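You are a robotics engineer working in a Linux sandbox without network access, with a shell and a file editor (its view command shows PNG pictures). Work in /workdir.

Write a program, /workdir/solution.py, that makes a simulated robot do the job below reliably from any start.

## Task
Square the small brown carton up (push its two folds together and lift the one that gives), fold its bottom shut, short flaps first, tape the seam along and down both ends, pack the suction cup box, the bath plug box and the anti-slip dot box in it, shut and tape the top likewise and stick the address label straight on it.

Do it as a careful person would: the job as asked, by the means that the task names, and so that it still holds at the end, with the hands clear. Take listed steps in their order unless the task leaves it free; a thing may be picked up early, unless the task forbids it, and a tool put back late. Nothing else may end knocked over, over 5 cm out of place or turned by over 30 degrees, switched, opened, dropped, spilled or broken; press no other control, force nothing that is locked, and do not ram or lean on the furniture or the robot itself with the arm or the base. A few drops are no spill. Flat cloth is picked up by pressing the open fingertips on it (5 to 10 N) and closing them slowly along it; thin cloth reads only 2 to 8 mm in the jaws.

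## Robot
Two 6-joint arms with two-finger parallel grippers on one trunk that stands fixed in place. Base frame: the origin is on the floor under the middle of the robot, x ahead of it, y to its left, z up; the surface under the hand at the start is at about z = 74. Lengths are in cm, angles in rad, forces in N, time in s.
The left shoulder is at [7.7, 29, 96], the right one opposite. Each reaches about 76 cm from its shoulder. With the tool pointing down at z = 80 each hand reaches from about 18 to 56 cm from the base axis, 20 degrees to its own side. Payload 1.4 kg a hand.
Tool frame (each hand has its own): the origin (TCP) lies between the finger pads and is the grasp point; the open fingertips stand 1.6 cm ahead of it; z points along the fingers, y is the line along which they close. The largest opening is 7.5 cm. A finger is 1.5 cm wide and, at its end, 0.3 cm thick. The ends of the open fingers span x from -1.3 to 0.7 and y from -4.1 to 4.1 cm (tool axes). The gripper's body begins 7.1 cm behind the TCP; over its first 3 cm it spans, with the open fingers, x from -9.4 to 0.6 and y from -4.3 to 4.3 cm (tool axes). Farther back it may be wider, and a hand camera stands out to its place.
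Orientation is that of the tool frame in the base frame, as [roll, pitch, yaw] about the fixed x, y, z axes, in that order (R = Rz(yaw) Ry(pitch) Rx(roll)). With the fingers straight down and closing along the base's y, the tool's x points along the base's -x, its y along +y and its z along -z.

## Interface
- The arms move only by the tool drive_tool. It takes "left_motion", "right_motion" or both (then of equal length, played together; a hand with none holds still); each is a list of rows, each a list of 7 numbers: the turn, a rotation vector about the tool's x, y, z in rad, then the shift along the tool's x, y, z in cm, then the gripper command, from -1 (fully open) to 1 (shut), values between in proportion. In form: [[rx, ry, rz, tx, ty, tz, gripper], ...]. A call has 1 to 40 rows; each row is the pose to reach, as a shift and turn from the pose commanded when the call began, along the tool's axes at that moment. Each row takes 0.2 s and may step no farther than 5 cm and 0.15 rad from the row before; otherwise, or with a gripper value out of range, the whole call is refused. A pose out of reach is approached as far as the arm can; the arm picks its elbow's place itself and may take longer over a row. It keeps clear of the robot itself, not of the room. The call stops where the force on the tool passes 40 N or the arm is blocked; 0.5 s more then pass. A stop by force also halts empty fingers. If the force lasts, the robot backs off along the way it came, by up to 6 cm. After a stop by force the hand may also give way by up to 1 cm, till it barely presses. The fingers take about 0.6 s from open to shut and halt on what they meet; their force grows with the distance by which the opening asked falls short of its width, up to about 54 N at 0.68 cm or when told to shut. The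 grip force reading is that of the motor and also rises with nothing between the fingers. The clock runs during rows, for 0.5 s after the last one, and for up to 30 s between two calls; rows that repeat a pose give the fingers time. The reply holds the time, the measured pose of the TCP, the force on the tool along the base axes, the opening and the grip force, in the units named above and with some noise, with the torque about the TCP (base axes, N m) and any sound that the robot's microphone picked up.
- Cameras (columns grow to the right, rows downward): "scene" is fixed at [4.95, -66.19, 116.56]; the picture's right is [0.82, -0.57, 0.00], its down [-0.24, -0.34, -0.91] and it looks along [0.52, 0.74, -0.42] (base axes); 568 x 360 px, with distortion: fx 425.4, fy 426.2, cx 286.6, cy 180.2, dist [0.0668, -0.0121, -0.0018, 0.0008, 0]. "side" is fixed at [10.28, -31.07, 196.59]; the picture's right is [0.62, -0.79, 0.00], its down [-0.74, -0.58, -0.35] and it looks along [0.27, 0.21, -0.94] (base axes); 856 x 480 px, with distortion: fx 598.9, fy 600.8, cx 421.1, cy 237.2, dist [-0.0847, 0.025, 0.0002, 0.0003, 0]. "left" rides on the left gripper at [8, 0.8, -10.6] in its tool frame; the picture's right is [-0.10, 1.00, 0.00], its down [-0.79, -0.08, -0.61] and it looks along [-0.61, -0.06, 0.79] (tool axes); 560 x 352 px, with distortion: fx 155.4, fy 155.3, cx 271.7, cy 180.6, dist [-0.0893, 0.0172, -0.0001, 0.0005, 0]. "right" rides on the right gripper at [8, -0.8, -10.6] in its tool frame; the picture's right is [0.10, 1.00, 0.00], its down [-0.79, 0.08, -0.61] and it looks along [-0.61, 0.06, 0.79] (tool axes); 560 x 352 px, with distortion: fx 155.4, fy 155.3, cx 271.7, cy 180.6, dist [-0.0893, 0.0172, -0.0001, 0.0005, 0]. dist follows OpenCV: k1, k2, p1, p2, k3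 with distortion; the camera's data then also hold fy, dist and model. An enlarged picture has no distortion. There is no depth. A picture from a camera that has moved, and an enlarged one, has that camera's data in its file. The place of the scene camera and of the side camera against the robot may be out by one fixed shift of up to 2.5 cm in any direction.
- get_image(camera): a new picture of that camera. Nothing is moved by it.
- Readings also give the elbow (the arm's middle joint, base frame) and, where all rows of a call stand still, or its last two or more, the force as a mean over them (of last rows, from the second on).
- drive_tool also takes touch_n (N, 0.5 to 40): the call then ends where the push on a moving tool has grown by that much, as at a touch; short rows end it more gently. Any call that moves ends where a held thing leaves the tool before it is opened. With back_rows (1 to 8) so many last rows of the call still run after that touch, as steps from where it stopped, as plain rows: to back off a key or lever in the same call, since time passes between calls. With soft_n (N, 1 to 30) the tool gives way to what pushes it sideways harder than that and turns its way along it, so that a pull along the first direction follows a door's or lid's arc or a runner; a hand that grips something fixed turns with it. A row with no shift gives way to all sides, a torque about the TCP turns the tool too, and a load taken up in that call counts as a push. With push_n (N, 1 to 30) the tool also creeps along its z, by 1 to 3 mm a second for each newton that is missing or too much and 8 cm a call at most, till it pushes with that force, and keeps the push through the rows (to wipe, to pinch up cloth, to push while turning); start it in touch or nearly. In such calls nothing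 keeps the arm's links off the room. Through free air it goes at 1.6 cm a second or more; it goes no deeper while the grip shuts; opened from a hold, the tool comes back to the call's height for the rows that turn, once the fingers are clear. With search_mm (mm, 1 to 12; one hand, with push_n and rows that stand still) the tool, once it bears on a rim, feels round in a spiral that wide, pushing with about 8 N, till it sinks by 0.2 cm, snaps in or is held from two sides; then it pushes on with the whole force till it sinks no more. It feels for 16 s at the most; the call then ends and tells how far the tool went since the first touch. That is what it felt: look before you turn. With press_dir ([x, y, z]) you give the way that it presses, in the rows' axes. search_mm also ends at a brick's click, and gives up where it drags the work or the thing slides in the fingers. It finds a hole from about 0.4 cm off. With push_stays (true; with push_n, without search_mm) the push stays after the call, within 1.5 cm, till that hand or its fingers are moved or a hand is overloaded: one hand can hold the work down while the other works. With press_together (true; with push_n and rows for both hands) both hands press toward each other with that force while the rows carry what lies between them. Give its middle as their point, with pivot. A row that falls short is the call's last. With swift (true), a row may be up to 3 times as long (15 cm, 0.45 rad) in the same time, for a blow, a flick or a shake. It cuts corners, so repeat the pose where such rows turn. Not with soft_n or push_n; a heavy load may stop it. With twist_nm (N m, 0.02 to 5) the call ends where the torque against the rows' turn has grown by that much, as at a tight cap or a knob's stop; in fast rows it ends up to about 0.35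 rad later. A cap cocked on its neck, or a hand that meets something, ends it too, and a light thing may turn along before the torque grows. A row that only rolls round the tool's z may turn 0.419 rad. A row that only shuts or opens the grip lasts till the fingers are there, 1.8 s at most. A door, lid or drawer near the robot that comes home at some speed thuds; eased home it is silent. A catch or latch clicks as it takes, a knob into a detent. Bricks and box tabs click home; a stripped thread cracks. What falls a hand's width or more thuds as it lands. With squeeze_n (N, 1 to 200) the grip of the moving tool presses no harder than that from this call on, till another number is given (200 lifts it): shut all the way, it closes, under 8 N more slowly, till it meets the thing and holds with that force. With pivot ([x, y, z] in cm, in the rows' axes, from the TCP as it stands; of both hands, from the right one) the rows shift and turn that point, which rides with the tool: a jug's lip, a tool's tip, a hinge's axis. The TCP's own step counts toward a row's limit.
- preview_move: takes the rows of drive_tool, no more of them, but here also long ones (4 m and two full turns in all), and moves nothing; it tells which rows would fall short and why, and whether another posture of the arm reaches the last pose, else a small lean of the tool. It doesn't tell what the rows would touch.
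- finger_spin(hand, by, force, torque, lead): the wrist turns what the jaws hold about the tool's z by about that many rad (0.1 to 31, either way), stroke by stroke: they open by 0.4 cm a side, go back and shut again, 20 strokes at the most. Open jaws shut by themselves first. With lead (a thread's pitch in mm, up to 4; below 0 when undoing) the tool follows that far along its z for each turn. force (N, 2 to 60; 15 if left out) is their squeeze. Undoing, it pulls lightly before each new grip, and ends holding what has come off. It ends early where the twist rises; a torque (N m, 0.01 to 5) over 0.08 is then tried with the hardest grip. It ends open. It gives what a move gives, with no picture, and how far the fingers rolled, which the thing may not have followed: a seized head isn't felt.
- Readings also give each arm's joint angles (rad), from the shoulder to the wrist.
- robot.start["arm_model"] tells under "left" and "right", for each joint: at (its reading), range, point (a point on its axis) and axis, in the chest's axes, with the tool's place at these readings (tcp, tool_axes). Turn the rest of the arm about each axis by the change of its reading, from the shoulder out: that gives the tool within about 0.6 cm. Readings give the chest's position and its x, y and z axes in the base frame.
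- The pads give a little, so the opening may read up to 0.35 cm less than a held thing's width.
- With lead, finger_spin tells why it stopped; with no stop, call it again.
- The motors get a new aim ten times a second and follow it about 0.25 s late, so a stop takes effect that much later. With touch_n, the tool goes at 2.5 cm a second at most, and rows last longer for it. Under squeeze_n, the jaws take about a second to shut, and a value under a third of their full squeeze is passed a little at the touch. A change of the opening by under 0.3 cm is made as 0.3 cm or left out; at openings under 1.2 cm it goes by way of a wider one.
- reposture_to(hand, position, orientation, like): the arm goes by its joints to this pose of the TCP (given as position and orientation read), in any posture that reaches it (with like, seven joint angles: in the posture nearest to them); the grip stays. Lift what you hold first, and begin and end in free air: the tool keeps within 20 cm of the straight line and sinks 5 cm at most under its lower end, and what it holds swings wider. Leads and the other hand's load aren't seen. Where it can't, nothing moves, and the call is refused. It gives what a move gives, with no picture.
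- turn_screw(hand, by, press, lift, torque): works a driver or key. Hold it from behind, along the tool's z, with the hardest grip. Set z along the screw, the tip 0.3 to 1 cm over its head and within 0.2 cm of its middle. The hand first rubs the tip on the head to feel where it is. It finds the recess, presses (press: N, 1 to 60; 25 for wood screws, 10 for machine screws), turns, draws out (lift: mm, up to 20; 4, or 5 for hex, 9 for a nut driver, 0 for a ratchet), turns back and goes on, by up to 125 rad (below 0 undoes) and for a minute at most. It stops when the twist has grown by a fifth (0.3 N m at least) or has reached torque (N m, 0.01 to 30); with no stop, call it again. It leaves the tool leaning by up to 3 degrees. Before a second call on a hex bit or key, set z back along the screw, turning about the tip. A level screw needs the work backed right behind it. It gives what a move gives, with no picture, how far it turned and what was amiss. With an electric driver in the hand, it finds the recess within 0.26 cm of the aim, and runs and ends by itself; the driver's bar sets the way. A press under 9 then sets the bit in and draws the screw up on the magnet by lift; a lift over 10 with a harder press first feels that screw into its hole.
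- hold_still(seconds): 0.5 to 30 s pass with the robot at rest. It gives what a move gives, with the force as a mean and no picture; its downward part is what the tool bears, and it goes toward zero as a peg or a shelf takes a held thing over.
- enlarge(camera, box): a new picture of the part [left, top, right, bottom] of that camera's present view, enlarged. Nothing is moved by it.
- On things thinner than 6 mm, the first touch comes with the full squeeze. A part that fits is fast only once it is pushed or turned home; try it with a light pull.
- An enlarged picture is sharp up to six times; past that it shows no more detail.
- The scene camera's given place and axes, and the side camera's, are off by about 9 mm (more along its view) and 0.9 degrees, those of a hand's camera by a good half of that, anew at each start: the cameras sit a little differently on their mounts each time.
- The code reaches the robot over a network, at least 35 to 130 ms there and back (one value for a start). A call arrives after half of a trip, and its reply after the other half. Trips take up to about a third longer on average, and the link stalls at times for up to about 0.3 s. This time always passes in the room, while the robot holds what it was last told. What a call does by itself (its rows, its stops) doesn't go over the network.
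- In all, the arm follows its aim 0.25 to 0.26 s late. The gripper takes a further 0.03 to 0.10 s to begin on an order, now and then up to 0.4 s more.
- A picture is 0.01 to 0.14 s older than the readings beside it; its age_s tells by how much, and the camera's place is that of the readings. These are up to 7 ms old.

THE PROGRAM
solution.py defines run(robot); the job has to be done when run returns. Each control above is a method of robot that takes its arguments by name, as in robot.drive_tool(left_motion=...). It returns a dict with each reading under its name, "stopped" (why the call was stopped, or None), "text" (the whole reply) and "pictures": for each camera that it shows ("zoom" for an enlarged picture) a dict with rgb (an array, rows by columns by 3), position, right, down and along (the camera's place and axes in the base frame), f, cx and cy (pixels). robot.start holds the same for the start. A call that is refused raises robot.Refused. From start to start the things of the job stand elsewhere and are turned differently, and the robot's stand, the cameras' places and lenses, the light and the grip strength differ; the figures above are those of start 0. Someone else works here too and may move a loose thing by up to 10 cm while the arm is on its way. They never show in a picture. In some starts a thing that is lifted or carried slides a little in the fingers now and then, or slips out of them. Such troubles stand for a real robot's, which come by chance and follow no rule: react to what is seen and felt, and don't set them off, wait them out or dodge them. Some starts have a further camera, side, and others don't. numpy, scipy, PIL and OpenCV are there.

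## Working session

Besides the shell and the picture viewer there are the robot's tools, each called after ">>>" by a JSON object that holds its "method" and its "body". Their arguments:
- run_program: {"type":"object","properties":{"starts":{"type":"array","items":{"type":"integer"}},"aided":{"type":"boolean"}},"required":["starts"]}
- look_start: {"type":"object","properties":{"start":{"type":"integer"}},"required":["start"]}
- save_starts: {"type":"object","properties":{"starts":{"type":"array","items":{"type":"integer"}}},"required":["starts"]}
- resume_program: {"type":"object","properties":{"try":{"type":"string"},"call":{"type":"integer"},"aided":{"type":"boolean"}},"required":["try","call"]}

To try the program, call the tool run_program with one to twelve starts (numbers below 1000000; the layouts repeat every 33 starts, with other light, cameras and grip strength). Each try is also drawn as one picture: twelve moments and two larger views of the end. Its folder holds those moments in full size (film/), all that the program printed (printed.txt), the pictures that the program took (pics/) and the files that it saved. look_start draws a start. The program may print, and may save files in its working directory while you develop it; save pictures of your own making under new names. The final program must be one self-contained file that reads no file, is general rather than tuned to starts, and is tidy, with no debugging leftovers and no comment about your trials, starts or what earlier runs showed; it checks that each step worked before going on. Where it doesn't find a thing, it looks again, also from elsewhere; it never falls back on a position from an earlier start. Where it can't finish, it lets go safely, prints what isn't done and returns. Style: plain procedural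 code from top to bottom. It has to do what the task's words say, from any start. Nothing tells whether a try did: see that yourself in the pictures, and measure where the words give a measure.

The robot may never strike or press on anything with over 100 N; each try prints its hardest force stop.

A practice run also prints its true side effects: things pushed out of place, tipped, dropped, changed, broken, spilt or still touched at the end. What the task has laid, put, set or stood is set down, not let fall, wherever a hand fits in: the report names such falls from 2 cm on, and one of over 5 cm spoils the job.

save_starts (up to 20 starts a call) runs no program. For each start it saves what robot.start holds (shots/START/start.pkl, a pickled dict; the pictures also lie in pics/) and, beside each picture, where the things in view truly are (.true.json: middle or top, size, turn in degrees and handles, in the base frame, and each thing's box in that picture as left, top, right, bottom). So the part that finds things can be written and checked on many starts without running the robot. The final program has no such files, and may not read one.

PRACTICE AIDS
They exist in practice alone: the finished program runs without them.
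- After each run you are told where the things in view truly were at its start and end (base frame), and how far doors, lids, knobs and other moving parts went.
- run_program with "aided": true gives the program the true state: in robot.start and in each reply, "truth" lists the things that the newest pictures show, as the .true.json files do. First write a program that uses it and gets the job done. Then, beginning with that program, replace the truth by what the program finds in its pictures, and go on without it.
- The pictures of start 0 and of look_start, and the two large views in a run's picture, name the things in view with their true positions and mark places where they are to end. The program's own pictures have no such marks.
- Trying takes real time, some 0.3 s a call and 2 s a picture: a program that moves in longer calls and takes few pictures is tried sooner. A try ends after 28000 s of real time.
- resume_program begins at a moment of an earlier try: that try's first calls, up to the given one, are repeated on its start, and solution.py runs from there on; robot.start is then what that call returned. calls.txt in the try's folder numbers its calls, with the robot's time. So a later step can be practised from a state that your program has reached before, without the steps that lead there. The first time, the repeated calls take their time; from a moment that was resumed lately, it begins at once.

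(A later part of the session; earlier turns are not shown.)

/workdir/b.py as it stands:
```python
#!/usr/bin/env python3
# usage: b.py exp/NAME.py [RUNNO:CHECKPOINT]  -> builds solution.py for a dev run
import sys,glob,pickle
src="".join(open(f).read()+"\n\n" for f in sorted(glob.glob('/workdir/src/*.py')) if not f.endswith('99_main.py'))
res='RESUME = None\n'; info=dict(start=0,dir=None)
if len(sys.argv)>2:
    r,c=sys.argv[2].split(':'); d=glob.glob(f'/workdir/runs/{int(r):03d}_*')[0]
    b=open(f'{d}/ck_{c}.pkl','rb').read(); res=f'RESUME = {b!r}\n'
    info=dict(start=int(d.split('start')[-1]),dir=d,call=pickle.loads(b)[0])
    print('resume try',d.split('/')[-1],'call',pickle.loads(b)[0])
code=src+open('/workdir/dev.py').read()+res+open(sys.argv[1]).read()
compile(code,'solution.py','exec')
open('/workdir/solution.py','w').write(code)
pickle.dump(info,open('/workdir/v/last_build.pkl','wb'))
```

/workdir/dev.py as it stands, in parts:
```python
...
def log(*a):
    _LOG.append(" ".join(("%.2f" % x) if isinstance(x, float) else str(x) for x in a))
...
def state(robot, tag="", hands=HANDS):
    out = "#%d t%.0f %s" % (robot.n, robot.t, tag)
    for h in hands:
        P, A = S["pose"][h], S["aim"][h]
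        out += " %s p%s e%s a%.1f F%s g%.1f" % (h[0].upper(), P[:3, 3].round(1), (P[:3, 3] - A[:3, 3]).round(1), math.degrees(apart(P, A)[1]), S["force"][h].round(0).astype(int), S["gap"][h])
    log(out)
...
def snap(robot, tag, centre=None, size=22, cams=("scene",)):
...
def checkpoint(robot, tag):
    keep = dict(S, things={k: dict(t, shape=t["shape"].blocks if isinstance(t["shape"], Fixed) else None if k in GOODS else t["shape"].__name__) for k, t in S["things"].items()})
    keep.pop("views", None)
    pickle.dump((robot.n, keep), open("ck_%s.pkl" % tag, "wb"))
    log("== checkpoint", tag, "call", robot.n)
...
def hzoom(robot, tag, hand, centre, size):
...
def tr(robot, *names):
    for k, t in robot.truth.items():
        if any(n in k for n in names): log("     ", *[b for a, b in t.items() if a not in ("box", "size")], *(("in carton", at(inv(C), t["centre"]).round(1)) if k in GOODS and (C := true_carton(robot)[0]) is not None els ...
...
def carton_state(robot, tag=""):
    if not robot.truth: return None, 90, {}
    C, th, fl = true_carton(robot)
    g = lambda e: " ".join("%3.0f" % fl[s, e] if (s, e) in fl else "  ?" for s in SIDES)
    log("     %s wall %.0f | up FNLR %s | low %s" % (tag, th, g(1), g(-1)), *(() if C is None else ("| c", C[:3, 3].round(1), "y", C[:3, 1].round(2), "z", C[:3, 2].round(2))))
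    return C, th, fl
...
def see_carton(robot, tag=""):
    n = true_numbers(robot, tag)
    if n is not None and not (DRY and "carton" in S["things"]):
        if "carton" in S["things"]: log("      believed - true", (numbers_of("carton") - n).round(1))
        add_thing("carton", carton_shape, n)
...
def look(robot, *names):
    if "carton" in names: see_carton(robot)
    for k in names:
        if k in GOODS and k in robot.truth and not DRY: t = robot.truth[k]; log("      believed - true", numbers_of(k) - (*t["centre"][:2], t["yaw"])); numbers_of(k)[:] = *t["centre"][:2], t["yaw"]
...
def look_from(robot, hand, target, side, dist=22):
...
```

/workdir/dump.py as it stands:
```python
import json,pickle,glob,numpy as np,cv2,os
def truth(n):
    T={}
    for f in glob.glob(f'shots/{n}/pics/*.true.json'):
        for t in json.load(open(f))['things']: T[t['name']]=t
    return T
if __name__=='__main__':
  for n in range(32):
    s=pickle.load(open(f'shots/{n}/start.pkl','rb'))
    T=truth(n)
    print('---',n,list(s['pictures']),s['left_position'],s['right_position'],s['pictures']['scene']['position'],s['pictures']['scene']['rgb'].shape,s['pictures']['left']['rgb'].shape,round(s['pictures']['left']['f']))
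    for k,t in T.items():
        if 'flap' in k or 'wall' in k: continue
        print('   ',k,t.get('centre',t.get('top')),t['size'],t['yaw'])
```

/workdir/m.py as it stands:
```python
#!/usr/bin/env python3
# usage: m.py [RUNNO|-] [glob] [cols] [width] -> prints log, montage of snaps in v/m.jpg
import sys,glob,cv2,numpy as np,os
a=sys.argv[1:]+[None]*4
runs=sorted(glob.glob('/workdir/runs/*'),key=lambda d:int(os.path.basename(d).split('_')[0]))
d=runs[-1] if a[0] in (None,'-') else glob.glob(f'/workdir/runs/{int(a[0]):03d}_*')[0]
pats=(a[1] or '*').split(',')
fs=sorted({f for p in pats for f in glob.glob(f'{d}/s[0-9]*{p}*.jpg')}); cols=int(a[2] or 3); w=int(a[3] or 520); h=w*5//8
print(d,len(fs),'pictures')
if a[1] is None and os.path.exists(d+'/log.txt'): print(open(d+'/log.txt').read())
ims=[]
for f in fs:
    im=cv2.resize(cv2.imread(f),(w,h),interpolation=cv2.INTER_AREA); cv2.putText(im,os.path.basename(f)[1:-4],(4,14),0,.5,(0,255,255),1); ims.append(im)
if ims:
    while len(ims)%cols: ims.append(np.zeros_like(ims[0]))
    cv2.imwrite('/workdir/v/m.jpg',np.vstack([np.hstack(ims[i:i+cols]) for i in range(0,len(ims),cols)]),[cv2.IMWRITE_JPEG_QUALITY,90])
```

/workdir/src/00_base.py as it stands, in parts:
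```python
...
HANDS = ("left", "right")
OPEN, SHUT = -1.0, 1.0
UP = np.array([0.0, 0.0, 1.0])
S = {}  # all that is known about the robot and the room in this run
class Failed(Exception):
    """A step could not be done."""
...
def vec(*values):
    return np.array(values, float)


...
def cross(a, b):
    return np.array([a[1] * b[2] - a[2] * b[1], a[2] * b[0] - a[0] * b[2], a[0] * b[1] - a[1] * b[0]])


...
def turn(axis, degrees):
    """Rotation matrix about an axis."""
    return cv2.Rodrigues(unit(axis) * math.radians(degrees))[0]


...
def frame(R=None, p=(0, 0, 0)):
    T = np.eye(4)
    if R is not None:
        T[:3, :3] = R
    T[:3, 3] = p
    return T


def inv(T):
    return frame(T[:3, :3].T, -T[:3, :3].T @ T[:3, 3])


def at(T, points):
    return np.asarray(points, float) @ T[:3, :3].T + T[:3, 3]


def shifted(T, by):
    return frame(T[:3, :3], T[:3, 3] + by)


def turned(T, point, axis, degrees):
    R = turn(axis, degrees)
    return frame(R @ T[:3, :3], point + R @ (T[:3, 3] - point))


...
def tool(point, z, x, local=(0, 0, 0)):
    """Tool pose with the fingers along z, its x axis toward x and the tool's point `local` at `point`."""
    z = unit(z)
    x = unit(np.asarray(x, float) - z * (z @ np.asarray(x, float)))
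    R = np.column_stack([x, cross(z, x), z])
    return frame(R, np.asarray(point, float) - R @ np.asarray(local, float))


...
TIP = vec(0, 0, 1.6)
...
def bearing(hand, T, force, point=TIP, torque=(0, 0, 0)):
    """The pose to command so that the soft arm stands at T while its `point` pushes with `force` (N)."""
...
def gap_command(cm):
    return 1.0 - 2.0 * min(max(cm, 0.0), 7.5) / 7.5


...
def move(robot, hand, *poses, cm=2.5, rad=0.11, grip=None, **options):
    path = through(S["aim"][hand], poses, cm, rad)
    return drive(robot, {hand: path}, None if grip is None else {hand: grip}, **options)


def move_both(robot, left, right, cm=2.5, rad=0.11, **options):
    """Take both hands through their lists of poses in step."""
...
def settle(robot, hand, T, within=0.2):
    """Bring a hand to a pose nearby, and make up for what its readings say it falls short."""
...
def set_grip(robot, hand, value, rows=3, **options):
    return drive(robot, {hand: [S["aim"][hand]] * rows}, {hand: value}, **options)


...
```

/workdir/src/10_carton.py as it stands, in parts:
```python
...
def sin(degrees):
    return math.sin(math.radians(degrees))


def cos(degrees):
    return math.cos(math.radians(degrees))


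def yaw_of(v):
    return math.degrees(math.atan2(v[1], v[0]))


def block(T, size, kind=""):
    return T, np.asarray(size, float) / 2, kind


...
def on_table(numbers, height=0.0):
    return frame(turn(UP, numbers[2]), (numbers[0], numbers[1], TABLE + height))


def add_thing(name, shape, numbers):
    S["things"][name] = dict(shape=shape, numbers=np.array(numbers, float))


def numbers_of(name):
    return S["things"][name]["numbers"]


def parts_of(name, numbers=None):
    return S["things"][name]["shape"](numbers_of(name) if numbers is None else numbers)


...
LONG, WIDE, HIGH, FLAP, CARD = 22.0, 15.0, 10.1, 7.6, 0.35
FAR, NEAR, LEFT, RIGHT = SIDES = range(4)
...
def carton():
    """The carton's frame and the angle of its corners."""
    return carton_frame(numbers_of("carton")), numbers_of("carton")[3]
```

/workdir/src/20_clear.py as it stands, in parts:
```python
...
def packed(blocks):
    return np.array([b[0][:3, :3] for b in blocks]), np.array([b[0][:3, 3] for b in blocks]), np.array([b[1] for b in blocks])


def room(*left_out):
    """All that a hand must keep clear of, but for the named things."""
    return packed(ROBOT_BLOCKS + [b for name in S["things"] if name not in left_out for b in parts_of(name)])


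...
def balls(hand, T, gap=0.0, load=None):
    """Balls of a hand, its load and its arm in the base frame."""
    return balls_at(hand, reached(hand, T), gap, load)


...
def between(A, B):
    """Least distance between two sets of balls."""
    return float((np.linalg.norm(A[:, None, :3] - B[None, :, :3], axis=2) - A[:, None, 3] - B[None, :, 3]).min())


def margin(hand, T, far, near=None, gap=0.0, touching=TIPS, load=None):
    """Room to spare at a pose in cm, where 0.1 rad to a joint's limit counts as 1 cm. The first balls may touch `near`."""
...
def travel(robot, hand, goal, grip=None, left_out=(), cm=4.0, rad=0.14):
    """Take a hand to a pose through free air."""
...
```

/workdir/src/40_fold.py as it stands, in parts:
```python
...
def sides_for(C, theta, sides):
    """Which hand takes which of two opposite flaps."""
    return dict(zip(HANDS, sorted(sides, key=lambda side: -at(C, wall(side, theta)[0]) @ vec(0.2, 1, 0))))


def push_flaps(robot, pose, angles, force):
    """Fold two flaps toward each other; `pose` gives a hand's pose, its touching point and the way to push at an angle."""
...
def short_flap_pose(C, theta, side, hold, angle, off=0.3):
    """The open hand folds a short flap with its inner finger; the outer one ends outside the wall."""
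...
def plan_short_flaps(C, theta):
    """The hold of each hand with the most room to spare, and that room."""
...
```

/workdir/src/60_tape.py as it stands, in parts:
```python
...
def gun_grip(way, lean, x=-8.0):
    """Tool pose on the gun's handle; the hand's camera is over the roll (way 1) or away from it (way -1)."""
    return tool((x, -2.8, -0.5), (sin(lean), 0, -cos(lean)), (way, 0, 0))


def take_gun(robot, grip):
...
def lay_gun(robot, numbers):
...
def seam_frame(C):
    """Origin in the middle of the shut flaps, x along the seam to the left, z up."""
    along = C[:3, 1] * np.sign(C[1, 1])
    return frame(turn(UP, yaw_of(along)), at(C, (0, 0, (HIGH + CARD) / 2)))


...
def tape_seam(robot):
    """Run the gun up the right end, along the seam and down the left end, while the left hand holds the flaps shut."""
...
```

```bash
cd /workdir && ./m.py | grep -v -E "fold |believed|gripped" | sed -E 's/\| low[^|]*//; s/ z \[.*//; s/ +/ /g' | cut -c1-130
```

```text
/workdir/runs/055_start0 17 pictures
! pass suction cup box 4.00 (30, 8, 60)
 suction cup box [30.2, 14.2, 75.8] -61.00 0 [74.0, 77.6] in carton [10. 25.9 -3.4]
 suction cup box [29.9, 8.0, 75.8] 60.00 0 [74.0, 77.6] in carton [ 5.4 21.7 -3.4]
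#175 t368 in R p[ 39.5 -13.9 77.9] e[-0.2 -0.1 -0.1] a0.7 F[-1 -1 0] g5.1
 suction cup box [39.1, -13.2, 77.3] 134.00 4 [75.3, 79.3] in carton [-2.4 0. -1.9]
 suction cup box [38.9, -13.4, 76.5] 134.00 0 [74.7, 78.3] in carton [-2.4 0. -2.7]
 bath plug box [47.3, 17.1, 75.5] 116.00 0 [74.0, 77.0] in carton [25.1 15.7 -3.7]
 anti-slip dot box [32.8, 26.1, 75.3] 164.00 0 [74.0, 76.6] in carton [21.2 32.3 -3.9]
 wall 92 | up FNLR -1 1 -0 0 | c [ 40.6 -11.7 79.2] y [-0.71 0.71 -0. ]
! pass anti-slip dot box 4.00 (30, 16, 150)
 anti-slip dot box [32.8, 26.1, 75.3] 164.00 0 [74.0, 76.6] in carton [21.2 32.3 -3.9]
 anti-slip dot box [30.0, 16.0, 75.3] 150.00 0 [74.0, 76.6] in carton [12. 27.1 -3.9]
#200 t417 in R p[43. -9.7 77.6] e[0.7 0.7 0.6] a2.5 F[2 2 1] g4.4
 anti-slip dot box [43.0, -9.3, 77.4] -45.00 20 [75.2, 79.5] in carton [ 3.4 0. -1.8]
 suction cup box [38.1, -14.6, 76.5] 140.00 0 [74.7, 78.3] in carton [-3.3 -0.2 -2.7]
 bath plug box [47.3, 17.1, 75.5] 116.00 0 [74.0, 77.0] in carton [25.5 15.9 -3.7]
 anti-slip dot box [43.2, -9.2, 76.0] -44.00 0 [74.7, 77.3] in carton [ 4.2 0. -3.2]
 wall 92 | up FNLR -1 1 -0 0 | c [ 40.2 -12.2 79.2] y [-0.7 0.71 -0. ]
! pass bath plug box 4.00 (30, 12, 150)
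 bath plug box [47.3, 17.1, 75.5] 116.00 0 [74.0, 77.0] in carton [25.5 15.9 -3.7]
 bath plug box [30.2, 12.2, 75.5] 149.00 0 [74.0, 77.0] in carton [ 9.9 24.4 -3.7]
#225 t466 in R p[ 42.6 -10.3 80.9] e[-0.3 -0.1 -0.3] a1.1 F[-2 -1 -1] g5.4
 bath plug box [42.5, -9.9, 79.8] -46.00 9 [77.9, 81.8] in carton [3.2 0. 0.6]
 suction cup box [38.1, -14.4, 76.5] 139.00 0 [74.7, 78.3] in carton [-3.3 -0.3 -2.7]
 bath plug box [42.7, -9.7, 78.8] -46.00 0 [77.3, 80.3] in carton [ 3.2 -0. -0.4]
 anti-slip dot box [43.3, -9.0, 76.0] -44.00 0 [74.7, 77.3] in carton [ 4.2 0.1 -3.2]
 wall 92 | up FNLR -1 1 -0 0 | c [ 40.3 -11.9 79.2] y [-0.69 0.73 -0. ]
== checkpoint packed call 230
 wall 92 | up FNLR -1 1 11 12 | c [ 40.3 -11.8 79.2] y [-0.69 0.73 0. ]
 wall 92 | up FNLR -1 1 31 29 | c [ 40.3 -11.8 79.2] y [-0.69 0.73 0. ]
 wall 92 | up FNLR -1 1 42 45 | c [ 40.3 -11.8 79.2] y [-0.69 0.73 0. ]
 wall 92 | up FNLR -1 1 61 61 | c [ 40.3 -11.8 79.2] y [-0.69 0.73 -0. ]
 wall 92 | up FNLR -1 1 76 75 | c [ 40.3 -11.8 79.2] y [-0.69 0.73 0. ]
 wall 92 | up FNLR -1 1 91 86 | c [ 40.3 -11.8 79.2] y [-0.69 0.73 0. ]
 wall 92 | up FNLR ? 1 109 106 | c [ 40.3 -11.8 79.2] y [-0.69 0.73 0. ]
 REST wall 92 | up FNLR -1 1 55 53 | c [ 40.3 -11.8 79.2] y [-0.69 0.73 0. ]
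 wall 92 | up FNLR -1 1 87 82 | c [ 40.3 -11.8 79.2] y [-0.69 0.73 0. ]
 wall 92 | up FNLR -1 1 114 107 | c [ 40.3 -11.8 79.2] y [-0.69 0.73 0. ]
 held wall 92 | up FNLR -1 1 114 107 | c [ 40.3 -11.8 79.2] y [-0.69 0.73 0. ]
 REST wall 92 | up FNLR -1 1 62 59 | c [ 40.3 -11.8 79.2] y [-0.69 0.73 0. ]
 wall 92 | up FNLR -1 1 87 82 | c [ 40.3 -11.8 79.2] y [-0.69 0.73 0. ]
 wall 92 | up FNLR ? 1 116 108 | c [ 40.3 -11.8 79.2] y [-0.69 0.73 0. ]
 held wall 92 | up FNLR ? 1 116 108 | c [ 40.3 -11.8 79.2] y [-0.69 0.73 0. ]
 REST wall 92 | up FNLR -1 1 70 64 | c [ 40.3 -11.8 79.2] y [-0.69 0.73 0. ]
! short 1.35 {'left': (-3.5, -1, 0, 0, 0), 'right': (-3.5, -1, 0, 10, 0)}
 wall 92 | up FNLR -1 1 70 64 | c [ 40.3 -11.8 79.2] y [-0.69 0.73 0. ]
 wall 92 | up FNLR -1 1 70 64 | c [ 40.3 -11.8 79.2] y [-0.69 0.73 0. ]
 wall 92 | up FNLR -1 1 70 64 | c [ 40.3 -11.8 79.2] y [-0.69 0.73 0. ]
 wall 92 | up FNLR -1 1 70 64 | c [ 40.3 -11.8 79.2] y [-0.69 0.73 0. ]
 wall 92 | up FNLR -1 1 75 75 | c [ 40.3 -11.8 79.2] y [-0.69 0.73 0. ]
 wall 92 | up FNLR -1 1 89 86 | c [ 40.3 -11.8 79.2] y [-0.69 0.73 0. ]
 wall 92 | up FNLR -1 1 108 104 | c [ 40.3 -11.8 79.2] y [-0.69 0.73 0. ]
 wall 92 | up FNLR ? 1 131 124 | c [ 40.3 -11.8 79.2] y [-0.69 0.73 -0. ]
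 #261 drive_tool stopped in row 5 (right hand): the held thing left the tool; the commanded pose is now the measured one
#262 t547 pinched L p[30.5 -6.6 81.8] e[-0.1 -0.3 0.9] a1.0 F[-2 2 4] g1.1 R p[ 45.2 -22.2 81.9] e[ 0.4 -0.3 0.7] a1.3 F[ 4 -1 6] 
 wall 92 | up FNLR ? 1 168 167 | c [ 40.3 -11.8 79.2] y [-0.69 0.73 -0. ]
 wall 92 | up FNLR -1 1 96 94 | c [ 40.3 -11.8 79.2] y [-0.69 0.73 -0. ]
== checkpoint short call 265
 suction cup box [38.1, -14.2, 76.5] 139.00 0 [74.7, 78.3] in carton [-3.2 -0.2 -2.7]
 bath plug box [42.7, -9.6, 78.8] -46.00 0 [77.3, 80.3] in carton [ 3.3 -0. -0.4]
 anti-slip dot box [43.3, -8.9, 76.0] -45.00 0 [74.7, 77.3] in carton [ 4.2 0.1 -3.2]
! long 0.01 {'left': (1, 30, -30), 'right': (-1, 45, 10)}
 push -0.30 5.00 0 [ 0. 0.2 -0.5] [ 0. 0. -0.1]
 wall 92 | up FNLR -1 1 96 94 | c [ 40.3 -11.8 79.2] y [-0.69 0.73 0. ]
 push 2 4.60 6 [ 0.6 0.6 -0.3] [0.3 0.2 0.6]
 wall 92 | up FNLR 12 23 95 94 | c [ 40.3 -11.8 79.2] y [-0.69 0.73 -0. ]
 push 4.80 4.40 8 [ 0.9 1. -0.6] [ 0.1 -0.8 -0.3]
 wall 92 | up FNLR 31 49 95 94 | c [ 40. -12.8 79.2] y [-0.75 0.66 -0. ]
 push 4.80 4.40 10 [-0.5 -0.1 -0.5] [ 0.1 -0.8 -0.2]
 wall 92 | up FNLR 49 50 95 94 | c [ 40. -12.7 79.2] y [-0.75 0.66 -0. ]
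 push 4.80 2.50 4 [-1.7 -0.9 1.6] [ 0.3 -0.4 -0.3]
 wall 92 | up FNLR 59 63 95 94 | c [ 40.3 -11.9 79.2] y [-0.78 0.63 0. ]
 push 4.80 0 2 [-1.6 -0.9 3.2] [ 0.2 -0.4 -0.2]
 wall 92 | up FNLR 90 90 95 94 | c [ 40.3 -11.9 79.2] y [-0.78 0.63 0. ]
#274 t572 shut L p[42.6 -7.6 87. ] e[ 0.9 -3.1 8.4] a11.9 F[-2 4 23] g5.1 R p[ 36. -17.3 82.8] e[2.1 1.1 3. ] a9.1 F[-4 -6 14] g6.
 #276 drive_tool stopped in row 10 (right hand): the held thing left the tool; the commanded pose is now the measured one
 wall 92 | up FNLR 48 48 95 94 | c [ 40.8 -11.8 79.2] y [-0.76 0.65 0. ]
== checkpoint long call 277
real time 355 s, calls 277, sim 578 s
```

```bash
cd /workdir && python3 - <<'EOF'
s=open('src/40_fold.py').read()
import re
s=re.sub(r'\n\s*log\("      fold".*','',s)
s=re.sub(r'\n\s*snap\(robot, "(plunged|palm)".*','',s)
open('src/40_fold.py','w').write(s)
s=open('dev.py').read()
s=s.replace('''log("     %s wall %.0f | up FNLR %s | low %s" % (tag, th, g(1), g(-1)), *(() if C is None else ("| c", C[:3, 3].round(1), "y", C[:3, 1].round(2), "z", C[:3, 2].round(2))))''',
'''low = max([abs(v - S.get("lower flaps", 0)) for (s, e), v in fl.items() if e < 0] + [0])
    log("  %s wall %.0f | %s |%s" % (tag, th, g(1), " LOW " + g(-1) if low > 6 else ""), *(() if C is None else (C[:3, 3].round(1), "yaw %.0f tip %.0f" % (yaw_of(C[:3, 1]) - 90, math.degrees(math.acos(C[2, 2]))))))''')
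s=s.replace('''log("      believed - true", (numbers_of("carton") - n).round(1))''','''_LOG[-1] += " off %s" % (numbers_of("carton") - n)[:3].round(1)''')
open('dev.py','w').write(s)
s=open('m.py').read()
s=s.replace("print(open(d+'/log.txt').read())","print(__import__('re').sub(r'\\[ ','[',__import__('re').sub(' +',' ',open(d+'/log.txt').read())))")
open('m.py','w').write(s)
EOF
cat > exp/k2.py <<'EOF'
def experiment(robot):
    S["dev_centre"] = vec(41, -11, 86)
    C, theta = carton(); who = sides_for(C, theta, (LEFT, RIGHT)); worth, holds = plan_short_flaps(C, theta)
    def pose(hand, angle, off=0.3): return short_flap_pose(C, theta, who[hand], holds[hand], angle, off)
    for hand in HANDS[::-1]: travel(robot, hand, pose(hand, 0, 2.5)[0], OPEN)
    push_flaps(robot, pose, (30, 60, 90, 110), 6.0)
    def pump(back, n):
        move_both(robot, *[[bearing(hand, pose(hand, a)[0], pose(hand, a)[2] * 5 * (a > 100), pose(hand, a)[1]) for a in (85, 110, 90, back) * n + (70, 40)] for hand in HANDS], cm=1.5); carton_state(robot, "REST %d x%d" % (back, n))
    pump(90, 1); pump(90, 4); pump(70, 3); pump(55, 2); pump(55, 2); pump(55, 3); pump(55, 3)
    checkpoint(robot, "pumped")
    L = frame(turn(UP, 12), (60.8, 14.3, 81.5))
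    numbers_of("carton")[6:] = 80
    look_from(robot, "left", at(L, (-3, 0, 0)), L[:3, :3] @ vec(-0.6, 1, 0.5), 14); hzoom(robot, "feeder", "left", at(L, (-1, 0, -1)), 10)
    look_from(robot, "left", at(L, (-3, 0, 0)), L[:3, :3] @ vec(-0.3, 0, 1), 16); hzoom(robot, "feeder", "left", at(L, (0, 0, 0)), 12)
EOF
./b.py exp/k2.py 55:packed && ./dry.py
```

```text
resume try 055_start0 call 230
real time 1 s, calls 252, sim 75 s
```

>>> {"method": "resume_program", "body": {"try": "055_start0", "call": 230, "aided": true}}

```text
start 0: the program ran to its end; ended at 552 s after 22 calls; force stops 0; side effects: none; picture: runs/056_start0/film.png
truly, at the start (base frame, cm): suction cup box middle [30.2, 14.2, 75.8], turned -61.0 degrees; small brown carton inside top [39.8, -7.0, 81.8], turned -87.0 degrees; bath plug box middle [47.3, 17.1, 75.5], turned 116.0 degrees; anti-slip dot box middle [32.8, 26.1, 75.3], turned 164.0 degrees; address label middle [60.8, 14.3, 81.5], turned -78.0 degrees; small brown carton left bottom flap middle [35.6, -3.7, 74.8], turned to 0.0 degrees (shut 90.0, open 0.0); small brown carton front bottom flap middle [35.4, -7.3, 74.2], turned to 0.0 degrees (shut 90.0, open 0.0); small brown carton back bottom flap middle [36.1, -22.2, 75.1], turned to 0.0 degrees (shut 90.0, open 0.0); small brown carton left wall middle [44.1, -3.3, 74.8], turned to 2.0 degrees (shut 90.0, open 0.0); small brown carton right bottom flap middle [36.6, -25.7, 74.4], turned to -0.0 degrees (shut 90.0, open 0.0); small brown carton back wall middle [44.9, -21.8, 75.1], turned to 178.0 degrees (shut 90.0, open 0.0); small brown carton right wall middle [45.1, -25.3, 74.4], turned to 2.0 degrees (shut 90.0, open 0.0); small brown carton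 left top flap middle [52.6, -2.9, 74.8], turned to 0.0 degrees (shut 90.0, open 0.0); small brown carton front top flap middle [53.1, -6.4, 74.2], turned to 0.0 degrees (shut 90.0, open 0.0); small brown carton back top flap middle [53.8, -21.4, 75.1], turned to 0.0 degrees (shut 90.0, open 0.0); label feeder middle [64.1, 15.0, 77.7], turned -78.0 degrees
truly, at the end (base frame, cm): small brown carton middle [45.6, -6.3, 79.2], turned -47.0 degrees; suction cup box middle [38.1, -14.3, 76.5], turned 139.0 degrees; bath plug box middle [42.6, -9.6, 78.8], turned -46.0 degrees; anti-slip dot box middle [43.2, -8.9, 76.0], turned -45.0 degrees; address label middle [60.8, 14.3, 81.5], turned -78.0 degrees; small brown carton right top flap middle [45.5, -17.6, 85.7], turned to 62.2 degrees (shut 90.0, open 0.0); label feeder middle [64.1, 15.0, 77.7], turned -78.0 degrees; small brown carton back top flap middle [34.9, -17.3, 88.1], turned to 0.8 degrees (shut 90.0, open 0.0); small brown carton right wall middle [47.9, -20.0, 79.2], turned to 87.5 degrees (shut 90.0, open 0.0); small brown carton back wall middle [34.9, -17.3, 79.2], turned to 92.5 degrees (shut 90.0, open 0.0); small brown carton front top flap middle [45.7, -6.3, 88.1], turned to -1.3 degrees (shut 90.0, open 0.0); small brown carton right bottom flap middle [45.2, -17.3, 74.6], turned to 89.8 degrees (shut 90.0, open 0.0); small brown carton back bottom flap middle [37.7, -14.7, 74.2], turned to 90.1 degrees (shut 90.0, open 0.0); small brown carton left top flap middle [35.1, -6.2, 85.4], turned to 66.9 degrees (shut 90.0, open 0.0); small brown carton front bottom flap middle [42.8, -9.0, 74.2], turned to 90.1 degrees (shut 90.0, open 0.0); spare tape roll middle [68.6, 32.4, 76.4], turned -177.0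 degrees
truly, parts that move: small brown carton left bottom flap turns from 90 (shut) to 0 (open) degrees: 0 at the start, 0 to 90.1 on the way, 89.8 at the end; small brown carton front bottom flap turns from 90 (shut) to 0 (open) degrees: 0 at the start, 0 to 90.3 on the way, 90.1 at the end; small brown carton back bottom flap turns from 90 (shut) to 0 (open) degrees: 0 at the start, 0 to 90.3 on the way, 90.1 at the end; small brown carton left wall turns from 90 (shut) to 0 (open) degrees: 2 at the start, 2 to 87.5 on the way, 87.5 at the end; small brown carton right bottom flap turns from 90 (shut) to 0 (open) degrees: -0 at the start, -0 to 90.3 on the way, 89.8 at the end; small brown carton back wall turns from 90 (shut) to 0 (open) degrees: 178 at the start, 92.5 to 178 on the way, 92.5 at the end; small brown carton right wall turns from 90 (shut) to 0 (open) degrees: 2 at the start, 2 to 87.5 on the way, 87.5 at the end; small brown carton left top flap turns from 90 (shut) to 0 (open) degrees: 0 at the start, 0 to 112.2 on the way, 66.9 at the end
```

```bash
cd /workdir && ./m.py; ./m.py - feeder 2 700
```

```text
/workdir/runs/056_start0 2 pictures
 REST 90 x1 wall 92 | -1 1 58 55 | [40.2 -11.8 79.2] yaw 43 tip 0
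 REST 90 x4 wall 92 | -1 1 62 59 | [40.2 -11.8 79.2] yaw 43 tip 0
 REST 70 x3 wall 92 | -1 1 64 60 | [40.2 -11.8 79.2] yaw 43 tip 0
 REST 55 x2 wall 92 | -1 1 65 61 | [40.2 -11.8 79.2] yaw 43 tip 0
 REST 55 x2 wall 92 | -1 1 66 61 | [40.2 -11.8 79.2] yaw 43 tip 0
 REST 55 x3 wall 92 | -1 1 66 62 | [40.2 -11.8 79.2] yaw 43 tip 0
 REST 55 x3 wall 92 | -1 1 67 62 | [40.2 -11.8 79.2] yaw 43 tip 0
== checkpoint pumped call 246
real time 125 s, calls 252, sim 551 s

/workdir/runs/056_start0 2 pictures
```

View /workdir/v/m.jpg

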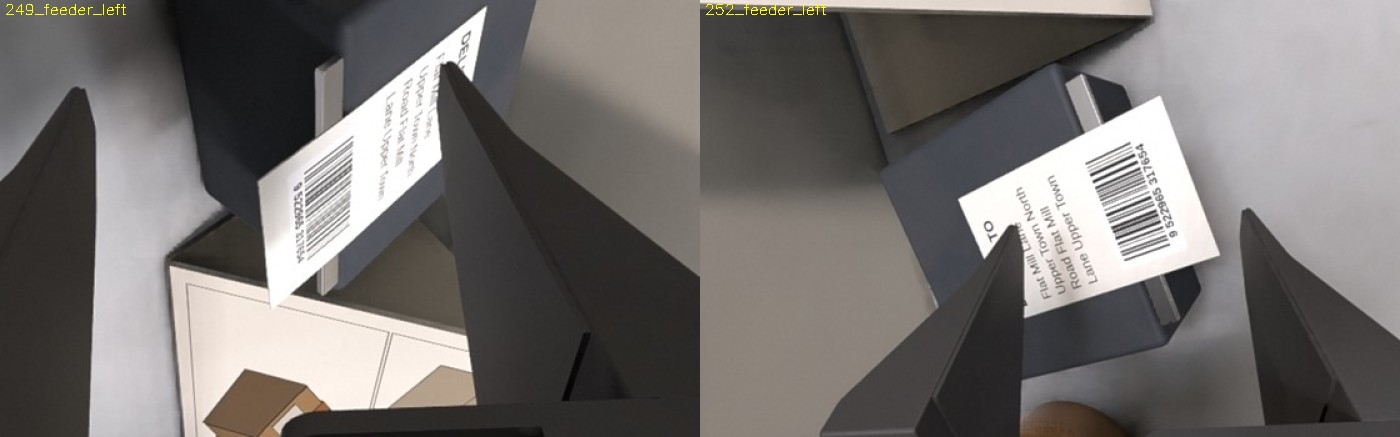

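```bash
cd /workdir && cat > src/70_label.py <<'EOF'
# ---------------------------------------------------------------- the label
# The label's frame: origin in its middle, x from its free end into the feeder, z out of its printed face.

LABEL_LONG, LABEL_WIDE, FEEDER_HIGH = 10.0, 6.0, 7.5
LABEL_HELD = 1.4  # so much of its end lies between the fingers


def feeder_shape(numbers):
    L = on_table(numbers, FEEDER_HIGH)
    return [block(L @ frame(None, (0, 0, 0.02)), (LABEL_LONG, LABEL_WIDE, 0.04), "white"), block(L @ frame(None, (3.8, 0, -FEEDER_HIGH / 2)), (11, 12, FEEDER_HIGH), "dark")]


def label_grip(sign, lean, swing, straight=False):
    """Tool pose on the label's end, which it bends by `lean` until the label is free and lies straight."""
    z = vec(cos(swing), sin(swing), 0)
    return frame(turn((0, 1, 0), 0 if straight else lean), (LABEL_HELD - LABEL_LONG / 2, 0, 0)) @ tool((0, 0, 0), z, sign * cross(UP, z), TIP)


def laying(P, key, rise):
    """The left hand while the label's far end is at its place P and the label rises to the fingers at an angle."""
    start = vec(LABEL_HELD - LABEL_LONG / 2, 0, 0)
    lifted = vec(LABEL_LONG / 2, 0, 0) + (LABEL_LONG - LABEL_HELD) * vec(-cos(rise), 0, sin(rise))
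    return P @ shifted(label_grip(key[0], 30, key[2]), lifted - start)


def plan_label(B):
    """The room to spare, the grip and the label's place on the carton's top, square to its edges."""
    L, far, best = on_table(numbers_of("feeder"), FEEDER_HIGH), room("feeder", "carton"), (-9.0,)
    feeder, box = packed(parts_of("feeder")[1:]), packed([block(shifted(B, -UP * HIGH / 2), (LONG + 2 * CARD, WIDE + 2 * CARD, HIGH))])
    places = [(B @ frame(turn(UP, 180), (0, across, 0)), liking) for across, liking in ((3.1, 0), (-3.1, -0.3))] + [(B @ frame(turn(UP, -90)), -1.0)]
    for key in product((1, -1), (15, 25, 35, 45, 55), (0, 15, -15, 30, -30)):
        T = L @ label_grip(*key)
        start = min(2.0, margin("left", T, far, feeder, 3.0), margin("left", shifted(T, -L[:3, 0] * 4), far, feeder, 3.0))
        for P, liking in places if start > 0 else ():
            spare = min([start] + [margin("left", laying(P, key, rise), far, box, 1.2) for rise in (8, 50)])
            worth = spare + liking - key[1] / 40 - abs(key[2]) / 30
            if spare > 0 and worth > best[0]:
                best = worth, key, P
    return best


def stroking(P, key, along, across=0.0, height=0.0):
    """The right hand's fingertips side by side on the label."""
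    return P @ tool((along, across, height), (-sin(key[1]), sin(key[2]), -cos(key[1])), (key[0], 0, 0), TIP)


def stick_label(robot):
    plan = plan_label(seam_frame(carton()[0]))
    if len(plan) == 1:
        raise Failed("the label or its place is out of reach")
    (_, key, P), L = plan, on_table(numbers_of("feeder"), FEEDER_HIGH)
    far, near, left = room("carton"), packed(parts_of("carton")), balls("left", laying(P, key, 8), 1.2)
    presses = [(min(2.0, *[margin("right", stroking(P, press, along), far, near, 4.0) for along in (4.5, -4.5)]), press) for press in product((1, -1), (-15, 0, 15, 30), (0, 20, -20))]
    worth, press = max((min(spare, between(left, balls("right", stroking(P, press, 0), 2.0))) - (abs(press[1] - 15) + abs(press[2])) / 40, press) for spare, press in presses if spare > -1)
    log("! label", plan[:2], worth, press)  #DEV
    T = L @ label_grip(*key)
    travel(robot, "left", shifted(T, -L[:3, 0] * 4), gap_command(3))
    settle(robot, "left", T)
    set_grip(robot, "left", SHUT, 5)
    state(robot, "pinched", ["left"]); tr(robot, "address"); snap(robot, "pinched", L[:3, 3], 12, ("scene", "left"))  #DEV
    S["load"]["left"] = np.array([(*at(inv(label_grip(*key, True)), (x, y, 0)), 1.2) for x in (-2, 1, 4) for y in (-2, 2)])
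    move(robot, "left", shifted(T, UP * 2), shifted(T, UP * 5 - L[:3, 0]), shifted(T, UP * 10 - L[:3, 0] * 5), cm=0.7)
    state(robot, "peeled", ["left"]); tr(robot, "address"); snap(robot, "peeled", L[:3, 3] + UP * 5, 14, ("scene", "left")); checkpoint(robot, "peeled")  #DEV
    travel(robot, "left", shifted(laying(P, key, 30), UP * 4))
    tr(robot, "address"); snap(robot, "over", P[:3, 3], 14)  #DEV
    settle(robot, "left", shifted(laying(P, key, 30), UP * 1.5))
    move(robot, "left", *[laying(P, key, rise) for rise in (30, 20, 10)], cm=0.6)
    tr(robot, "address"); snap(robot, "laid", P[:3, 3], 14)  #DEV
    travel(robot, "right", stroking(P, press, 3.5, 0, 3), gap_command(2))

    def stroke(*alongs):
        move(robot, "right", *[bearing("right", stroking(P, press, along), -UP * 7) for along in alongs], cm=0.8)

    stroke(3.5, 0.5)
    tr(robot, "address"); snap(robot, "pressed", P[:3, 3], 14)  #DEV
    del S["load"]["left"]
    set_grip(robot, "left", gap_command(1.3))
    move(robot, "left", shifted(laying(P, key, 10), UP * 0.5 - P[:3, 0] * 4), cm=0.6)
    move(robot, "left", shifted(laying(P, key, 10), UP * 3 - P[:3, 0] * 10))
    tr(robot, "address"); snap(robot, "free", P[:3, 3], 14)  #DEV
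    stroke(-4.5)
    move(robot, "right", stroking(P, press, -4.5, 0, 2), stroking(P, press, 4.5, 0, 2), grip=gap_command(2))
    set_grip(robot, "right", gap_command(4.2))
    stroke(4.5, -4.5)
    move(robot, "right", stroking(P, press, -4.5, 0, 5))
    tr(robot, "address"); snap(robot, "done", P[:3, 3], 14, ("scene", "right")); log("want", P[:3, 3], yaw_of(P[:3, 0]))  #DEV
EOF
cat > exp/k3.py <<'EOF'
def experiment(robot):
    S["dev_centre"] = vec(41, -11, 84)
    add_thing("feeder", feeder_shape, (60.8, 14.3, 12))
    take_gun(robot, gun_grip(1, 10))
    tape_seam(robot); look(robot, "carton"); snap(robot, "taped", size=20); checkpoint(robot, "taped")
    G = frame(turn(UP, 12), (56.2, -48, 76.9)) @ frame(None, (3.6, 0.75, 0))
    G2 = shifted(turned(G, at(G, (-18, -3, 0)), UP, 36), vec(-3, -2, 0))
    lay_gun(robot, (*G2[:2, 3], yaw_of(G2[:3, 0]))); checkpoint(robot, "laid")
    stick_label(robot); checkpoint(robot, "labelled")
EOF
./b.py exp/k3.py 55:long && ./dry.py
```

```text
resume try 055_start0 call 277
! hold 1.20 (8, 30, 1)
! label (np.float64(1.4460556433367915), (1, 15, 0)) 2.00 (-1, 15, 0)
real time 1 s, calls 340, sim 117 s
```

>>> {"method": "resume_program", "body": {"try": "055_start0", "call": 277, "aided": true}}

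```text
start 0: the program ran to its end; ended at 706 s after 61 calls; force stops 0; side effects: none; picture: runs/057_start0/film.png
truly, at the start (base frame, cm): suction cup box middle [30.2, 14.2, 75.8], turned -61.0 degrees; small brown carton inside top [39.8, -7.0, 81.8], turned -87.0 degrees; bath plug box middle [47.3, 17.1, 75.5], turned 116.0 degrees; anti-slip dot box middle [32.8, 26.1, 75.3], turned 164.0 degrees; address label middle [60.8, 14.3, 81.5], turned -78.0 degrees; small brown carton left bottom flap middle [35.6, -3.7, 74.8], turned to 0.0 degrees (shut 90.0, open 0.0); small brown carton front bottom flap middle [35.4, -7.3, 74.2], turned to 0.0 degrees (shut 90.0, open 0.0); small brown carton back bottom flap middle [36.1, -22.2, 75.1], turned to 0.0 degrees (shut 90.0, open 0.0); small brown carton left wall middle [44.1, -3.3, 74.8], turned to 2.0 degrees (shut 90.0, open 0.0); small brown carton right bottom flap middle [36.6, -25.7, 74.4], turned to -0.0 degrees (shut 90.0, open 0.0); small brown carton back wall middle [44.9, -21.8, 75.1], turned to 178.0 degrees (shut 90.0, open 0.0); small brown carton right wall middle [45.1, -25.3, 74.4], turned to 2.0 degrees (shut 90.0, open 0.0); small brown carton left top flap middle [52.6, -2.9, 74.8], turned to 0.0 degrees (shut 90.0, open 0.0); small brown carton front top flap middle [53.1, -6.4, 74.2], turned to 0.0 degrees (shut 90.0, open 0.0); small brown carton back top flap middle [53.8, -21.4, 75.1], turned to 0.0 degrees (shut 90.0, open 0.0); label feeder middle [64.1, 15.0, 77.7], turned -78.0 degrees
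truly, at the end (base frame, cm): small brown carton middle [38.6, 2.0, 79.2], turned -49.0 degrees; suction cup box middle [30.7, -5.7, 76.5], turned 137.0 degrees; bath plug box middle [35.5, -1.2, 78.8], turned -48.0 degrees; anti-slip dot box middle [36.1, -0.6, 76.0], turned -47.0 degrees; address label middle [31.1, -4.9, 84.5], turned -138.0 degrees; small brown carton back top flap middle [30.3, -6.1, 84.3], turned to 90.4 degrees (shut 90.0, open 0.0); small brown carton right top flap middle [37.8, -9.0, 83.6], turned to 94.4 degrees (shut 90.0, open 0.0); small brown carton left top flap middle [28.2, 2.3, 83.6], turned to 95.3 degrees (shut 90.0, open 0.0); small brown carton front top flap middle [35.7, -0.6, 84.3], turned to 90.4 degrees (shut 90.0, open 0.0); small brown carton back wall middle [27.5, -8.7, 79.2], turned to 92.5 degrees (shut 90.0, open 0.0); small brown carton right wall middle [40.4, -11.8, 79.2], turned to 87.5 degrees (shut 90.0, open 0.0); small brown carton left wall middle [25.6, 5.0, 79.2], turned to 87.5 degrees (shut 90.0, open 0.0); small brown carton back bottom flap middle [30.3, -6.1, 74.2], turned to 90.0 degrees (shut 90.0, open 0.0); small brown carton right bottom flap middle [37.8, -9.0, 74.5], turned to 89.7 degrees (shut 90.0, open 0.0); small brown carton front bottom flap middle [35.7, -0.6, 74.2], turned to 90.0 degrees (shut 90.0, open 0.0); leaflet middle [69.5, -14.5, 87.3], turned -85.0 degrees
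truly, parts that move: small brown carton left bottom flap turns from 90 (shut) to 0 (open) degrees: 0 at the start, 0 to 90 on the way, 89.7 at the end; small brown carton front bottom flap turns from 90 (shut) to 0 (open) degrees: 0 at the start, 0 to 90.2 on the way, 90 at the end; small brown carton back bottom flap turns from 90 (shut) to 0 (open) degrees: 0 at the start, 0 to 90.3 on the way, 90 at the end; small brown carton left wall turns from 90 (shut) to 0 (open) degrees: 2 at the start, 2 to 87.5 on the way, 87.5 at the end; small brown carton right bottom flap turns from 90 (shut) to 0 (open) degrees: -0 at the start, -0 to 90 on the way, 89.7 at the end; small brown carton back wall turns from 90 (shut) to 0 (open) degrees: 178 at the start, 92.5 to 178 on the way, 92.5 at the end; small brown carton right wall turns from 90 (shut) to 0 (open) degrees: 2 at the start, 2 to 87.5 on the way, 87.5 at the end; small brown carton left top flap turns from 90 (shut) to 0 (open) degrees: 0 at the start, 0 to 168.5 on the way, 95.3 at the end
```

```bash
cd /workdir && ./m.py | cut -c1-190; ./m.py - '*' 4 420
```

```text
/workdir/runs/057_start0 14 pictures
! hold 1.20 (8, 30, 1)
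 wall 92 | 90 90 95 94 | [40.7 -11.8 79.2] yaw 49 tip 0 off [0.1 -0. -0.1]
== checkpoint ready90 call 285
#286 roll roller [-13.1 0.3 -5.8] tilt 1 axis [-0. 1. 0.01] F [-2. -1. -4.] true-est [0.3 -0.1 0.1] box [0.3 -0. -9.6] -41.00 []
 #288 drive_tool heard: rip, snap, rip
#288 roll roller [-12.1 -0. -5.5] tilt 0 axis [-0.02 1. -0. ] F [-9. -1. -2.] true-est [-0.2 -0. 0.3] box [0.3 -0. -9.6] -41.00 []
 #289 drive_tool heard: snap, rip, snap, rip, rip
#289 roll roller [-7.5 0.6 0.7] tilt 6 axis [-0.05 1. 0.02] F [-3. -1. 4.] true-est [0.4 -0. 0.5] box [0.3 -0. -9.6] -41.00 []
 #290 drive_tool heard: rip, rip
#290 roll roller [-1.1 0.3 0.8] tilt 3 axis [-0.03 1. 0.01] F [-2. -0. 4.] true-est [0.3 -0. 0.4] box [0.3 -0. -9.6] -41.00 []
 #295 drive_tool heard: rip, rip, rip, rip
#295 roll roller [7.7 0.4 1. ] tilt -49 axis [0.01 1. 0.01] F [-1. 1. 2.] true-est [0.4 -0.1 -0. ] box [0.3 -0. -9.6] -41.00 []
 #296 drive_tool heard: rip
#296 roll roller [14.5 1. -2.1] tilt -45 axis [-0.02 1. 0.05] F [-2. 1. -6.] true-est [0.6 -0.2 -0.2] box [0.3 -0. -9.6] -41.00 []
 #298 drive_tool heard: rip
#298 roll roller [11.8 0.9 -2.4] tilt -49 axis [0.01 1. 0.03] F [6. 0. -1.] true-est [1. -0.3 -0.3] box [0.3 -0. -9.6] -41.00 []
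 #299 drive_tool heard: rip, snap, rip
#299 roll roller [11.8 0.7 -5.7] tilt -49 axis [0.01 1. 0.01] F [5. 0. -2.] true-est [0.9 -0.3 -0.3] box [0.3 -0. -9.6] -41.00 []
#301 roll roller [13.3 -0.3 -5.3] tilt -48 axis [-0.01 1. -0.01] F [-1. 1. -3.] true-est [0.6 -0.3 -0.4] box [0.3 -0. -9.6] -41.00 []
 #302 drive_tool heard: snap
#302 roll roller [22.2 0.5 -5.9] tilt -19 axis [-0. 1. 0.02] F [-3. 1. -4.] true-est [0.5 -0.1 -0.3] box [0.3 -0. -9.6] -41.00 []
#304 roll roller [20.5 0.2 8.1] tilt -0 axis [-0. 1. -0.] F [1. 1. -7.] true-est [0.8 0.2 -0.1] box [0.3 -0. -9.6] -41.00 []
 wall 92 | 90 90 95 94 | [40.7 -11.8 79.2] yaw 49 tip 0 off [-0. 0. -0.1]
== checkpoint taped call 305
== checkpoint laid call 309
! label (np.float64(1.4460556433367906), (1, 15, 0)) 2.00 (-1, 15, 0)
#312 t670 pinched L p[56. 13.3 82.2] e[0.2 0.1 0.3] a0.9 F[-2 0 1] g0.0
 address label [60.9, 14.3, 82.0] -78.00 0 [81.5, 82.4]
#315 t675 peeled L p[50.8 12.5 91.6] e[-0. 0.3 -0.3] a0.7 F[2 0 -2] g0.0
 address label [55.5, 13.7, 89.8] -78.00 25 [87.8, 91.8]
== checkpoint peeled call 317
 address label [39.1, -14.0, 89.9] -130.00 41 [86.7, 93.0]
 address label [39.3, -13.8, 85.5] -130.00 5 [84.5, 86.6]
 address label [39.2, -13.8, 85.5] -130.00 6 [84.5, 86.6]
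 address label [39.0, -13.6, 84.7] -130.00 5 [84.5, 84.9]
 address label [31.1, -4.9, 84.5] -138.00 0 [84.4, 84.5]
want [38.69 -14.14 84.45] -40.66
== checkpoint labelled call 338
real time 329 s, calls 338, sim 706 s

/workdir/runs/057_start0 14 pictures
```

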